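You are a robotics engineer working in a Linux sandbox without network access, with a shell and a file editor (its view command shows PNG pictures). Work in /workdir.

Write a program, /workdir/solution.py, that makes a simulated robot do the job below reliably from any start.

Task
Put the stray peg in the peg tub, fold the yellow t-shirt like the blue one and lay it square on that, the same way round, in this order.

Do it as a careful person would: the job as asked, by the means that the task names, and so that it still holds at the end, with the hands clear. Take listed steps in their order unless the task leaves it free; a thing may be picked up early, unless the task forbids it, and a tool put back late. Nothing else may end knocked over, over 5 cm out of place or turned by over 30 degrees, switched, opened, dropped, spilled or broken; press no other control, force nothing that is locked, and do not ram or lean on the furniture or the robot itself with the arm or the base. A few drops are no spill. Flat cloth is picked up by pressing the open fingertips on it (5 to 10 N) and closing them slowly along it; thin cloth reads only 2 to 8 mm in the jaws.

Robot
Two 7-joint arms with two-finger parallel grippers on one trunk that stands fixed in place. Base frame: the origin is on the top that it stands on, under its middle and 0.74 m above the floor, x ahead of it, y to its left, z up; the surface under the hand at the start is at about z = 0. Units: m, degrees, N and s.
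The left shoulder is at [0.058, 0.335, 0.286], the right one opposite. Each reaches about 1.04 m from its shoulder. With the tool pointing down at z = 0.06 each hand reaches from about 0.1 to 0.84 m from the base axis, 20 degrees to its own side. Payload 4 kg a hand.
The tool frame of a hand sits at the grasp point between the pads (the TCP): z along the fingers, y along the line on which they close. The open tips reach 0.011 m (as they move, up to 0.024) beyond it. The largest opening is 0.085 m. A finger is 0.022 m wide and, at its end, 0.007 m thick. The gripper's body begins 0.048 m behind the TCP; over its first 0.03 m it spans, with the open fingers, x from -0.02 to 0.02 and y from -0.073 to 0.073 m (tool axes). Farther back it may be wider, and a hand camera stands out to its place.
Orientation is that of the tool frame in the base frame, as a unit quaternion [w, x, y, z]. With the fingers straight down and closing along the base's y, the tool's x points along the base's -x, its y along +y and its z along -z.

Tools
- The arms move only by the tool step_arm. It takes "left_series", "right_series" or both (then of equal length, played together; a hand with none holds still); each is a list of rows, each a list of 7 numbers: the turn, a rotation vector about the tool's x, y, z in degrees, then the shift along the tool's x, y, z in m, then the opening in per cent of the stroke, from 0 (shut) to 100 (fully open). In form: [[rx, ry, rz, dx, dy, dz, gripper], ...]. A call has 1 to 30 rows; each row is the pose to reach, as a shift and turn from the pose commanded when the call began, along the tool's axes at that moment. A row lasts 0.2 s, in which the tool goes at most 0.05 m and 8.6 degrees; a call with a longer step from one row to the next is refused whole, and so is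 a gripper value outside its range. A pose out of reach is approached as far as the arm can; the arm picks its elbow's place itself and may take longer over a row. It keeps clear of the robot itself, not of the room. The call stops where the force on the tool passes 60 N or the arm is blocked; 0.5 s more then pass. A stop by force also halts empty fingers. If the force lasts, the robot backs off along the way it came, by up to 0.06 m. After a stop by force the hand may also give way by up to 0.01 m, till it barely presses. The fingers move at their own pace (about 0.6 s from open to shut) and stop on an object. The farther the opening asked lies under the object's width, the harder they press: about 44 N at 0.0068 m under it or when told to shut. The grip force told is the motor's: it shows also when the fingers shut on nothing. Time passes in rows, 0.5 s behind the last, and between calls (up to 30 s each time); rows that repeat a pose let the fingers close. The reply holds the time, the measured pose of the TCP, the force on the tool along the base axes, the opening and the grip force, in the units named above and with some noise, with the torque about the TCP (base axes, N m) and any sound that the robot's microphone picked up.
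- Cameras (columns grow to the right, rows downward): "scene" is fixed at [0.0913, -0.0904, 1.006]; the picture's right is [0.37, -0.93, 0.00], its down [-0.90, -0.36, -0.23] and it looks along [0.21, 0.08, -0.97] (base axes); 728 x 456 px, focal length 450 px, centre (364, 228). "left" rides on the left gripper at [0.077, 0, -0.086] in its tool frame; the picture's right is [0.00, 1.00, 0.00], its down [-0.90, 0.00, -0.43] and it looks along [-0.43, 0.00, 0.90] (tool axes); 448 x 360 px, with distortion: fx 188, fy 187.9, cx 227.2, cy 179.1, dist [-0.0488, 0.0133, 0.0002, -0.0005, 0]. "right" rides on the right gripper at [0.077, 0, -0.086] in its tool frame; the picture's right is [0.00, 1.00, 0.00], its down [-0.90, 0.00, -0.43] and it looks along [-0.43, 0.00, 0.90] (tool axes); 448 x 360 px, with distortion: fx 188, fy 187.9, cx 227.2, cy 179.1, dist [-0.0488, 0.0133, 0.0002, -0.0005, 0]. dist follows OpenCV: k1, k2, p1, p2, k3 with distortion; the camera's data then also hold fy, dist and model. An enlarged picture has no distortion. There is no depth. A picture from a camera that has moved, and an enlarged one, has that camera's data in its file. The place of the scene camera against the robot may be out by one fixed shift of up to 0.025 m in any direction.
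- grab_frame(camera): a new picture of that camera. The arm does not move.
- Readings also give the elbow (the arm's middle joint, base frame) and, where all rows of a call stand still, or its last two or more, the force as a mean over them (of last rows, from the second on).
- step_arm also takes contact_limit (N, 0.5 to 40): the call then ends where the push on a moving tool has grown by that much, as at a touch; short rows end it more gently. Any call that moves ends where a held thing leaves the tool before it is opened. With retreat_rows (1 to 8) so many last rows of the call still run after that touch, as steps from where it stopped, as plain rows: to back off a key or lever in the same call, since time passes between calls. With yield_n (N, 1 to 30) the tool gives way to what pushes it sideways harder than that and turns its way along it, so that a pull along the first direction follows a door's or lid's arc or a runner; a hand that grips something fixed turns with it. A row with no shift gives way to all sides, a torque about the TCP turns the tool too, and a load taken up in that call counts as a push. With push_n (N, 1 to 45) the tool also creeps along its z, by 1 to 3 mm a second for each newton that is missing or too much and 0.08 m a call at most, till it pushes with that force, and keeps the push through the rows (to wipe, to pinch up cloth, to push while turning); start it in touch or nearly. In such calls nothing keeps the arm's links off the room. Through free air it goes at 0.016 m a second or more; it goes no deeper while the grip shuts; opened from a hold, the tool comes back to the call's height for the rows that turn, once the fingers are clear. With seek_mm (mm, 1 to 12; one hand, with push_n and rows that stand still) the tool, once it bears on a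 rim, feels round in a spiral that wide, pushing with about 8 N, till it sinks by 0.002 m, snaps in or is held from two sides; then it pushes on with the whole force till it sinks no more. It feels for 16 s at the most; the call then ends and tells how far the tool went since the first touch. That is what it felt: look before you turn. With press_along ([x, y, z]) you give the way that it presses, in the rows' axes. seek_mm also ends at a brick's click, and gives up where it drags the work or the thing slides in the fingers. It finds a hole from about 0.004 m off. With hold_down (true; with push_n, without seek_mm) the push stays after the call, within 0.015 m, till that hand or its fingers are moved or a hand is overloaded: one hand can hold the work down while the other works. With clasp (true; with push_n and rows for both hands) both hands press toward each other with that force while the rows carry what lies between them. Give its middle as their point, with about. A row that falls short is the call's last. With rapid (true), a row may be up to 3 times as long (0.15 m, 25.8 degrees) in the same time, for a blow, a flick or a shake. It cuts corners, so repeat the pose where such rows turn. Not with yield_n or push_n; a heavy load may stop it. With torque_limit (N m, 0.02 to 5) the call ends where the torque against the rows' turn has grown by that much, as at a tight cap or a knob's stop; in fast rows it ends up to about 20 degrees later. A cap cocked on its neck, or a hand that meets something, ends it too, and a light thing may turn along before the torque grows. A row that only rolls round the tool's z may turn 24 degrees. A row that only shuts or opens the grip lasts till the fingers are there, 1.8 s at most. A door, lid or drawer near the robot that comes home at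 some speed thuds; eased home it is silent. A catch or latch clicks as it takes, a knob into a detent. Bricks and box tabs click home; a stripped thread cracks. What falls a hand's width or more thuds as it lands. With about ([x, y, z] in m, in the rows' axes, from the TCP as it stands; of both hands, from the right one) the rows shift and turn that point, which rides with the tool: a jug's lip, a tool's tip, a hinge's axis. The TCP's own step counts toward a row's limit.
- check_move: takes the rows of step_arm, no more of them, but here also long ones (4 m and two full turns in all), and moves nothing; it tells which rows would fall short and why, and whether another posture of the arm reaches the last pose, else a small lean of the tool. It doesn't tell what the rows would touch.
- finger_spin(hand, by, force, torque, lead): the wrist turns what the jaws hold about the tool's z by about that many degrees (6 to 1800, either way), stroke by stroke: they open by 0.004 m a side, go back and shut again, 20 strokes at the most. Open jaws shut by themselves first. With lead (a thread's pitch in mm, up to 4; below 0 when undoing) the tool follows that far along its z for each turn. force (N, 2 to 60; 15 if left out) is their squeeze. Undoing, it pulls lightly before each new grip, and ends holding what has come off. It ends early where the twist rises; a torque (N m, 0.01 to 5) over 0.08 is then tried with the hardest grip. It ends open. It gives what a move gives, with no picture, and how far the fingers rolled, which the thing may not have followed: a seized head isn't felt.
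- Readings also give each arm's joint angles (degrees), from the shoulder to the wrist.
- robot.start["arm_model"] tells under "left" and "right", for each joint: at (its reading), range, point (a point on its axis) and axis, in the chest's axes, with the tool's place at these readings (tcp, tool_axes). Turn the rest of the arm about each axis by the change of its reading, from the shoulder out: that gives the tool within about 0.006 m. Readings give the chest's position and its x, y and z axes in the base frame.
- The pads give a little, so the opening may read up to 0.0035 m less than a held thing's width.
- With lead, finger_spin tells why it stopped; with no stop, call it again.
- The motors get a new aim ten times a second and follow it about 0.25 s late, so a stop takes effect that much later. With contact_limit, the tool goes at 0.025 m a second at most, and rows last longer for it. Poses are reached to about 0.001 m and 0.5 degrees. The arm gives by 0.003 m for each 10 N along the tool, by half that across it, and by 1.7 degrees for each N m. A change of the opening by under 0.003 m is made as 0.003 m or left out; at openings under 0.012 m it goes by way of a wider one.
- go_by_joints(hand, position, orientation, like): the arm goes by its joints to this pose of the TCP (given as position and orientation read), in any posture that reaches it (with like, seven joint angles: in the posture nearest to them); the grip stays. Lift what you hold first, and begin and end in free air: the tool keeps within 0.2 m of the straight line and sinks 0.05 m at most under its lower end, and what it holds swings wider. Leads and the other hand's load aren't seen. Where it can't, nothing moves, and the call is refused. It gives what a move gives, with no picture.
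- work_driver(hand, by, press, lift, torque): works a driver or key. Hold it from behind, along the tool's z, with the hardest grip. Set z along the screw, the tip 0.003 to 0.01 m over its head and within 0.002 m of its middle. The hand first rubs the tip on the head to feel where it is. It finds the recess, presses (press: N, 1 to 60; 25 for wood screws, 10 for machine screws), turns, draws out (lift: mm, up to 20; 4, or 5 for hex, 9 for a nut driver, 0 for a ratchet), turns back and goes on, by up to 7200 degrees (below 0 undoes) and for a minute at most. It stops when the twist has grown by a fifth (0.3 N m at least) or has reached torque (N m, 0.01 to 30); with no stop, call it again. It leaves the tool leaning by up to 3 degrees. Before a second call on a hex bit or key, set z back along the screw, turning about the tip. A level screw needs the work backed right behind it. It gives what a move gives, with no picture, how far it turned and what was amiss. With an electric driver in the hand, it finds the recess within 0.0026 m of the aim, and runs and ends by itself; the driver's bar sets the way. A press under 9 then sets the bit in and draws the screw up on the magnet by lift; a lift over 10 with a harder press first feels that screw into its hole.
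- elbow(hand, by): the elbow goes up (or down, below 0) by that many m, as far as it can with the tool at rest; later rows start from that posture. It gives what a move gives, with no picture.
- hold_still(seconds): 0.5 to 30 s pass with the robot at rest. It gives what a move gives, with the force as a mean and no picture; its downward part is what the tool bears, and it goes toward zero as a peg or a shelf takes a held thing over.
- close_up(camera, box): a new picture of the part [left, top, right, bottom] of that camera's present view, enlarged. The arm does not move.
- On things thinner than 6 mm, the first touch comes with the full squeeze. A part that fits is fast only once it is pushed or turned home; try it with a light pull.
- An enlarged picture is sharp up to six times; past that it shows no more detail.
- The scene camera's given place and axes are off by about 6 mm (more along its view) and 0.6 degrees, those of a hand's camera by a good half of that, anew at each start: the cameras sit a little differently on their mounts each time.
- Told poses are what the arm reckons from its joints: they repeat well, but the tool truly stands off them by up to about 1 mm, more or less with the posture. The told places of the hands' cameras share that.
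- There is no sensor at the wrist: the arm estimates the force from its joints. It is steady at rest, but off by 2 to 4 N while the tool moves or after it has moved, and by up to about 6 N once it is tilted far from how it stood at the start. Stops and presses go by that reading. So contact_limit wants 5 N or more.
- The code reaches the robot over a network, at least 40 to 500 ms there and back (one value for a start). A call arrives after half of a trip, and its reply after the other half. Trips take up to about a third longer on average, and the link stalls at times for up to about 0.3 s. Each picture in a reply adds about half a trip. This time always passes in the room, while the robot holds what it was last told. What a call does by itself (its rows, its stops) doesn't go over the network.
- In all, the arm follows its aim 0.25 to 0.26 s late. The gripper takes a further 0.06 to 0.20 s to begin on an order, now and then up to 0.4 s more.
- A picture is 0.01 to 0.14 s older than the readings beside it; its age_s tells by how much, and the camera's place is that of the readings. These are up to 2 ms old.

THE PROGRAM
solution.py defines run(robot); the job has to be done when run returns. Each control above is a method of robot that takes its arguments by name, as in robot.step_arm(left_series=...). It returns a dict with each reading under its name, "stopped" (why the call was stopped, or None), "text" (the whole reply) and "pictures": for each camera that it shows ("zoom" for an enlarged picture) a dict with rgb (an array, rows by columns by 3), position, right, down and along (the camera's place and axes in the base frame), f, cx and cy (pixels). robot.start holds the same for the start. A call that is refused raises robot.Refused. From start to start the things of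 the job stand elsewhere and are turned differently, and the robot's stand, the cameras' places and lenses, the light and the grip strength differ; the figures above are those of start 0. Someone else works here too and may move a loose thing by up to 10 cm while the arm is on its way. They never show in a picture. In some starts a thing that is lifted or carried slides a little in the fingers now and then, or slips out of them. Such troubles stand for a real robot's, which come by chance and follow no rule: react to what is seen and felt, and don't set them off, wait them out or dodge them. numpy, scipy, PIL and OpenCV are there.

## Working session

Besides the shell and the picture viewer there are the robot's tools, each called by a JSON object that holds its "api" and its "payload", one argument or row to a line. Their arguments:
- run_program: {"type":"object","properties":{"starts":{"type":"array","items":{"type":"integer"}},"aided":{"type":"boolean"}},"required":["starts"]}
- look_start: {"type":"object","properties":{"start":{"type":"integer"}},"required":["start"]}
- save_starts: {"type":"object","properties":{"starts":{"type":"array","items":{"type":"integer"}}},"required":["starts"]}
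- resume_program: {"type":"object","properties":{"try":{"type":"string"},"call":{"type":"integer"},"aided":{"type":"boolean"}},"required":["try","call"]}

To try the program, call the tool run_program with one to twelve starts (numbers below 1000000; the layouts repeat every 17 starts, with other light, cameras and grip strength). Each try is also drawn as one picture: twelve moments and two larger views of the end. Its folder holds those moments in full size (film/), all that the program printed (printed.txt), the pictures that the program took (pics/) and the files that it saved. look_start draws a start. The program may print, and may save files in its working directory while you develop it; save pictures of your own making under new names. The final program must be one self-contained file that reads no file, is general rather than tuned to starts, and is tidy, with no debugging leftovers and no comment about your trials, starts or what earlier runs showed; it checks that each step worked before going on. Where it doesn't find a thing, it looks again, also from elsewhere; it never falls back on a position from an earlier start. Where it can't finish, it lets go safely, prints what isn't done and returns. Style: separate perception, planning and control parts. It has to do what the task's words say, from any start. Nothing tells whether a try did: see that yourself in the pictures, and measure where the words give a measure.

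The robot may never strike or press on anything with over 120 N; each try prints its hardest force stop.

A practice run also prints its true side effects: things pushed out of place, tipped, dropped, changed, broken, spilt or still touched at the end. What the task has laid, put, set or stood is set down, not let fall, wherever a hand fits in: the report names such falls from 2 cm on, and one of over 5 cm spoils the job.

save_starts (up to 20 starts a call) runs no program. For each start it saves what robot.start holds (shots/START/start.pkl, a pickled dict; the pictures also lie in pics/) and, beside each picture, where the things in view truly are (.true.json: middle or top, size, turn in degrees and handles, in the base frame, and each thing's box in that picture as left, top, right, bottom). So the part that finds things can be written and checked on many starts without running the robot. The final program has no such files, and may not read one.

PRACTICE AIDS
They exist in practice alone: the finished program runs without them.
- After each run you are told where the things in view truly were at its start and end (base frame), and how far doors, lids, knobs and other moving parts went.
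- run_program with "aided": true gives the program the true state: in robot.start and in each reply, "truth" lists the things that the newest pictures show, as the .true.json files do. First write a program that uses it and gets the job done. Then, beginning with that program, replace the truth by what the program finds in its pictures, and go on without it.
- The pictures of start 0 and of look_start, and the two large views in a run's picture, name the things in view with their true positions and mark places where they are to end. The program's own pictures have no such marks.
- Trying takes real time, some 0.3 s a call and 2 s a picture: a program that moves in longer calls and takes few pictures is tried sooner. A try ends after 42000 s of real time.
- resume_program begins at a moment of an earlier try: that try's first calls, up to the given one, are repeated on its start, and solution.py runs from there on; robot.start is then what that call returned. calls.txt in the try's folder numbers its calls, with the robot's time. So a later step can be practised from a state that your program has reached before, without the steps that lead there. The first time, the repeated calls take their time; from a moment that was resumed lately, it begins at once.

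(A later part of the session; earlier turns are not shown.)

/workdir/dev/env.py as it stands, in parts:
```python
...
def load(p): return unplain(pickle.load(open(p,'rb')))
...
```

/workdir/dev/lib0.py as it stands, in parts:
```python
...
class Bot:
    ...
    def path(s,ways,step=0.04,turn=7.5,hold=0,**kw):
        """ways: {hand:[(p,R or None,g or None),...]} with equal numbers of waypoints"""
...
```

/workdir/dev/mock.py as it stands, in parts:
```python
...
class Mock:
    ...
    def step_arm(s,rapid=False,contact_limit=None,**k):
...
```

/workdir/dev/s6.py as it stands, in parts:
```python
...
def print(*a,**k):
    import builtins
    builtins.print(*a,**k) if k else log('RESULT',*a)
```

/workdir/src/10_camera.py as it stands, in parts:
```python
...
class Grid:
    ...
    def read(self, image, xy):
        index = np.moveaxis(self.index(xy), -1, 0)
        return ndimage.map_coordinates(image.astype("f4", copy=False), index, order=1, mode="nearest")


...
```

View /workdir/pics/a.png

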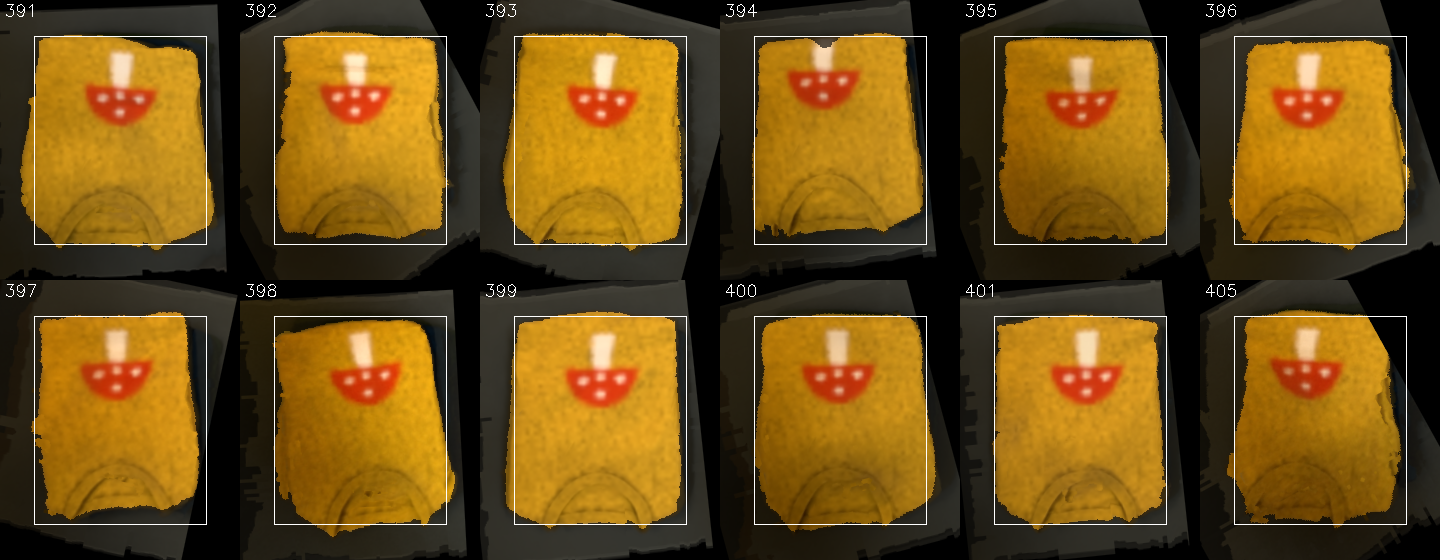

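```bash
cd /workdir; python3 - <<'E'
import cv2,numpy as np,glob,json,os
ims=[]
for s,n in ((393,5),(394,2),(400,2)):
    fs=sorted(glob.glob(f'/workdir/runs/060_start{s}/pics/*.png')); k=[os.path.basename(f)[4:-4] for f in fs]
    solo=[f for i,f in enumerate(fs) if k[i]=='right' and k[i-1]!='left' and i>3][:n]
    for f in solo:
        a=cv2.resize(cv2.imread(f),(398,320))[:260]; cv2.putText(a,f.split('start')[1],(4,16),0,.55,(255,255,255),1); ims.append(a)
        print(f[-22:],np.round(json.load(open(f[:-4]+'.json'))['position'],3))
cv2.imwrite('/workdir/pics/b.png',np.vstack([np.hstack(ims[i:i+3]) for i in (0,3,6)]))
E
sed -n 17,48p runs/060_start393/calls.txt | tr '\n' ';'
```

```text
393/pics/023_right.png [ 0.171 -0.12   0.258]
393/pics/036_right.png [ 0.17  -0.154  0.256]
393/pics/044_right.png [ 0.478 -0.248  0.306]
393/pics/053_right.png [ 0.293 -0.21   0.258]
393/pics/058_right.png [ 0.466 -0.227  0.23 ]
394/pics/023_right.png [0.258 0.048 0.242]
394/pics/035_right.png [0.262 0.002 0.237]
400/pics/024_right.png [0.317 0.011 0.239]
400/pics/037_right.png [0.354 0.039 0.246]
17 20.2 s close_up;18 23.8 s step_arm;19 24.1 s grab_frame;20 27.8 s step_arm;21 29.6 s step_arm;22 31.1 s step_arm;23 34.3 s step_arm;24 34.6 s grab_frame;25 35.0 s grab_frame;26 35.6 s close_up;27 36.0 s close_up;28 39.6 s step_arm;29 39.9 s grab_frame;30 43.7 s step_arm;31 44.9 s step_arm;32 46.9 s step_arm;33 48.7 s step_arm;34 50.4 s step_arm;35 50.7 s grab_frame;36 53.9 s step_arm;37 55.3 s go_by_joints;38 55.6 s grab_frame;39 56.1 s grab_frame;40 56.7 s close_up;41 57.1 s close_up;42 60.2 s step_arm;43 60.5 s grab_frame;44 64.3 s step_arm;45 65.5 s step_arm;46 67.2 s step_arm;47 67.5 s grab_frame;48 69.7 s step_arm;
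```

View /workdir/pics/b.png

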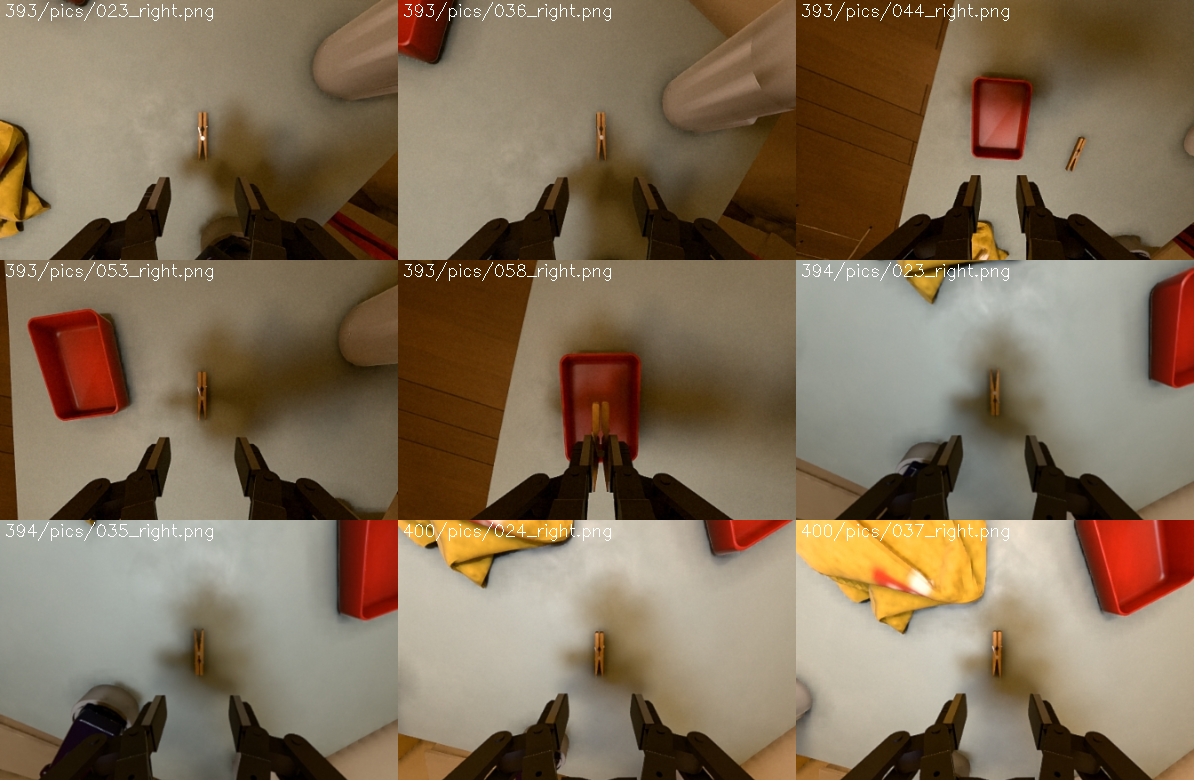

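```bash
cd /workdir; cp solution.py dev/final_060.py; md5sum dev/final_060.py; sed -n 30,110p runs/060_start395/calls.txt | awk '{printf "%s/%s:%s ", $1, $2, substr($4,1,2)}'; cat > solution.py <<'E'
import numpy as np
def run(robot):
    s = robot.start
    print([l for l in s["text"].split("\n") if "joint" not in l and not l.startswith(("chest", "left_or", "right_or", "left_wr", "right_wr", "left_el", "right_el"))])
    def peg():
        return [np.round(t["centre"], 3).tolist() for t in robot.grab_frame(camera="right").get("truth", []) if t["name"] == "stray peg"]
    if s["right_finger_gap"] > 0.04 and s["right_position"][2] < 0.2:
        print("peg before descent", peg())
        robot.step_arm(right_series=[[0, 0, 0, 0, 0, z, 50] for z in (0.028, 0.056, 0.085, 0.1, 0.115, 0.13)])
        print("peg after descent, jaws still open", peg())
E
```

```text
8fedeb73c3ae9c8f94a7ac7ef0620e94  dev/final_060.py
30/42.1:st 31/42.3:gr 32/45.4:st 33/45.7:gr 34/46.0:gr 35/46.7:cl 36/47.1:cl 37/48.3:ch 38/51.2:st 39/53.8:st 40/57.5:st 41/65.3:st 42/68.2:st 43/75.4:st 44/78.9:st 45/79.9:st 46/83.0:st 47/91.3:go 48/91.5:gr 49/91.9:gr 50/92.5:cl 51/93.0:cl 52/94.3:ch 53/97.9:st 54/101.0:st 55/105.7:st 56/109.6:st 57/115.5:st 58/118.7:st 59/119.9:st 60/123.2:st 61/128.4:go 62/130.8:go 63/131.0:gr 64/131.4:gr 65/132.0:cl 66/132.4:cl 67/133.9:ch 68/137.0:st 69/139.6:st 70/143.8:st 71/150.1:st 72/153.7:st 73/160.8:st 74/163.2:st 75/164.2:st 76/167.6:st 77/167.9:gr 78/168.2:gr 79/168.8:cl 80/169.3:cl 81/170.6:ch 82/173.6:st 83/176.1:st 84/181.0:st 85/185.5:st 86/191.1:st 87/193.5:st 88/194.7:st 89/199.3:st 90/201.9:go 91/202.2:gr 92/202.6:gr 93/203.2:cl 94/203.6:cl 95/205.2:ch 96/208.2:st 97/210.8:st 98/214.5:st 99/217.8:st 100/220.8:st 101/227.5:st 102/230.3:st 103/231.3:st 104/235.1:st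 105/235.3:gr 106/235.7:gr 107/236.3:cl 108/236.7:cl 109/238.1:ch 110/240.5:st 
```

{"api": "resume_program", "payload": {
  "try": "059_start384",
  "call": 19,
  "aided": true
}}

```text
start 384: the program ran to its end; ended at 26 s after 3 calls; force stops 0; side effects: none; picture: runs/061_start384/film.png
truly, at the start (base frame, m): stray peg middle [0.327, -0.015, 0.005], turned 157.0 degrees; peg tub top [0.473, -0.218, 0.004], turned 59.0 degrees; yellow t-shirt middle [0.465, 0.177, 0.022], its own corners (two of the hem, then the upper outer ends) [[0.515, 0.192, 0.005], [0.498, 0.18, 0.002], [0.419, 0.227, 0.001], [0.562, 0.114, 0.001]], the middle of its top edge [0.425, 0.125, 0.002], 23% lying open; peg tub middle [0.473, -0.218, 0.02], turned 59.0 degrees; folded blue t-shirt middle [0.316, 0.416, 0.031], turned 84.0 degrees; folded green t-shirt middle [0.319, 0.43, 0.01], turned 81.0 degrees
truly, at the end (base frame, m): stray peg middle [0.366, -0.051, 0.005], turned 157.0 degrees; peg tub top [0.473, -0.218, 0.004], turned 59.0 degrees; yellow t-shirt middle [0.465, 0.177, 0.022], its own corners (two of the hem, then the upper outer ends) [[0.515, 0.192, 0.005], [0.498, 0.18, 0.002], [0.419, 0.227, 0.001], [0.562, 0.114, 0.001]], the middle of its top edge [0.425, 0.125, 0.002], 23% lying open; peg tub middle [0.473, -0.218, 0.02], turned 59.0 degrees; folded blue t-shirt middle [0.316, 0.416, 0.031], turned 84.0 degrees; folded green t-shirt middle [0.319, 0.43, 0.01], turned 81.0 degrees
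['taken']
peg before descent [[0.327, -0.015, 0.005]]
peg after descent, jaws still open [[0.366, -0.051, 0.005]]
```

{"api": "resume_program", "payload": {
  "try": "060_start393",
  "call": 32,
  "aided": true
}}

```text
start 393: the program ran to its end; ended at 47 s after 0 calls; force stops 0; side effects: none; picture: runs/062_start393/film.png
truly, at the start (base frame, m): stray peg middle [0.154, -0.113, 0.005], turned -50.0 degrees; peg tub top [0.451, -0.191, 0.004], turned 109.0 degrees; yellow t-shirt middle [0.387, 0.17, 0.022], its own corners (two of the hem, then the upper outer ends) [[0.439, 0.171, 0.005], [0.419, 0.164, 0.002], [0.356, 0.231, 0.001], [0.461, 0.083, 0.001]], the middle of its top edge [0.334, 0.132, 0.002], 22% lying open; peg tub middle [0.451, -0.191, 0.02], turned 109.0 degrees; folded blue t-shirt middle [0.283, 0.395, 0.031], turned 105.0 degrees
truly, at the end (base frame, m): stray peg middle [0.284, -0.187, 0.005], turned -78.0 degrees; peg tub top [0.451, -0.191, 0.004], turned 109.0 degrees; yellow t-shirt middle [0.387, 0.17, 0.022], its own corners (two of the hem, then the upper outer ends) [[0.439, 0.171, 0.005], [0.419, 0.164, 0.002], [0.356, 0.231, 0.001], [0.461, 0.083, 0.001]], the middle of its top edge [0.334, 0.132, 0.002], 22% lying open; peg tub middle [0.451, -0.191, 0.02], turned 109.0 degrees; folded blue t-shirt middle [0.283, 0.395, 0.031], turned 105.0 degrees; folded green t-shirt middle [0.281, 0.397, 0.01], turned 102.0 degrees
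['time: 46.9', 'left_position: [0.42, 0.5005, 0.4196]', 'left_contact_force: [-1.9, 0.1, 0.8]', 'left_finger_gap: 0.0851', 'left_grip_force: 0.1', 'right_position: [0.3619, -0.1757, 0.1245]', 'right_contact_force: [-0.1, 0.9, 0.8]', 'right_finger_gap: 0.0', 'right_grip_force: 19.2', 'heard: thud', 'stopped in row 6 (right hand): the held thing left the tool; the commanded pose is now the measured one']
```

{"api": "resume_program", "payload": {
  "try": "060_start395",
  "call": 41,
  "aided": true
}}

```text
start 395: the program ran to its end; ended at 65 s after 0 calls; force stops 0; side effects: kid tee is still touched; picture: runs/063_start395/film.png
truly, at the start (base frame, m): stray peg middle [0.272, -0.082, 0.005], turned 164.0 degrees; peg tub top [0.491, -0.127, 0.004], turned 92.0 degrees; yellow t-shirt middle [0.312, 0.137, 0.022], its own corners (two of the hem, then the upper outer ends) [[0.364, 0.137, 0.005], [0.344, 0.131, 0.002], [0.283, 0.199, 0.001], [0.385, 0.048, 0.001]], the middle of its top edge [0.258, 0.1, 0.002], 23% lying open; peg tub middle [0.491, -0.127, 0.02], turned 92.0 degrees
truly, at the end (base frame, m): stray peg middle [0.491, -0.131, 0.009], turned 93.0 degrees; peg tub top [0.49, -0.127, 0.004], turned 92.0 degrees; yellow t-shirt middle [0.407, -0.108, 0.209], its own corners (two of the hem, then the upper outer ends) [[0.418, -0.115, 0.16], [0.444, -0.023, 0.008], [0.353, -0.079, 0.001], [0.404, -0.124, 0.434]], the middle of its top edge [0.429, -0.155, 0.186], 13% lying open
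['time: 65.3', 'left_position: [0.4212, 0.4, 0.4601]', 'left_contact_force: [-0.8, -2.1, 0.1]', 'left_finger_gap: 0.0', 'left_grip_force: 16.1', 'right_position: [0.4198, -0.1204, 0.4594]', 'right_contact_force: [1.5, 0.6, -1.2]', 'right_finger_gap: 0.0035', 'right_grip_force: 7.1']
```

```bash
cd /workdir; cp dev/final_060.py solution.py; md5sum solution.py runs/059_start380/solution.py runs/060_start405/solution.py; python3 -c "import ast;ast.parse(open('solution.py').read())" && python3 dev/lint.py; grep -nE "open\(|pickle|imwrite|truth|DBG|log\(['\"]|print\(" solution.py; sed -n 1,32p solution.py
```

```text
8fedeb73c3ae9c8f94a7ac7ef0620e94  solution.py
8fedeb73c3ae9c8f94a7ac7ef0620e94  runs/059_start380/solution.py
8fedeb73c3ae9c8f94a7ac7ef0620e94  runs/060_start405/solution.py
unused var smoothed_costs {'out'}
undefined set()
1144:def footprint(span, kind):
1182:    cloth = placed(footprint(span, kind))
2069:        cloth = place.world(np.vstack([footprint(span, kind), (hanging_length(span) - 0.03, 0)]))
2258:            print(f"Not done: {'; '.join(left_to_do)} ({trouble}).")
2261:        print("Done: the peg is in the tub and the yellow t-shirt lies folded on the blue one.")
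"""Put the stray peg in its tub, then fold the yellow t-shirt like the blue one and lay it on that.

Parts: geometry, perception, planning, control, and the job itself. Units are metres and degrees,
in the robot's base frame.
"""
import itertools
from contextlib import suppress
from dataclasses import dataclass, replace
from functools import cached_property

import cv2
import numpy as np
from scipy import ndimage
from scipy.optimize import least_squares, minimize
from scipy.spatial.distance import cdist
from scipy.spatial.transform import Rotation


# ======================================================================================
# Geometry
# ======================================================================================

HANDS = ("left", "right")
OTHER = {"left": "right", "right": "left"}
OUTWARD = {"left": 1, "right": -1}
SHOULDER = {"left": np.array([0.06, 0.335, 0.286]), "right": np.array([0.06, -0.335, 0.286])}
STANDS = np.array([[0, 0, 0.048], [0.06, 0.335, 0.055], [0.06, -0.335, 0.055]])  # x, y and radius
UPPER_ARM, FOREARM, HAND_LENGTH = 0.421, 0.314, 0.31
STROKE = 0.085


class Failure(Exception):
```

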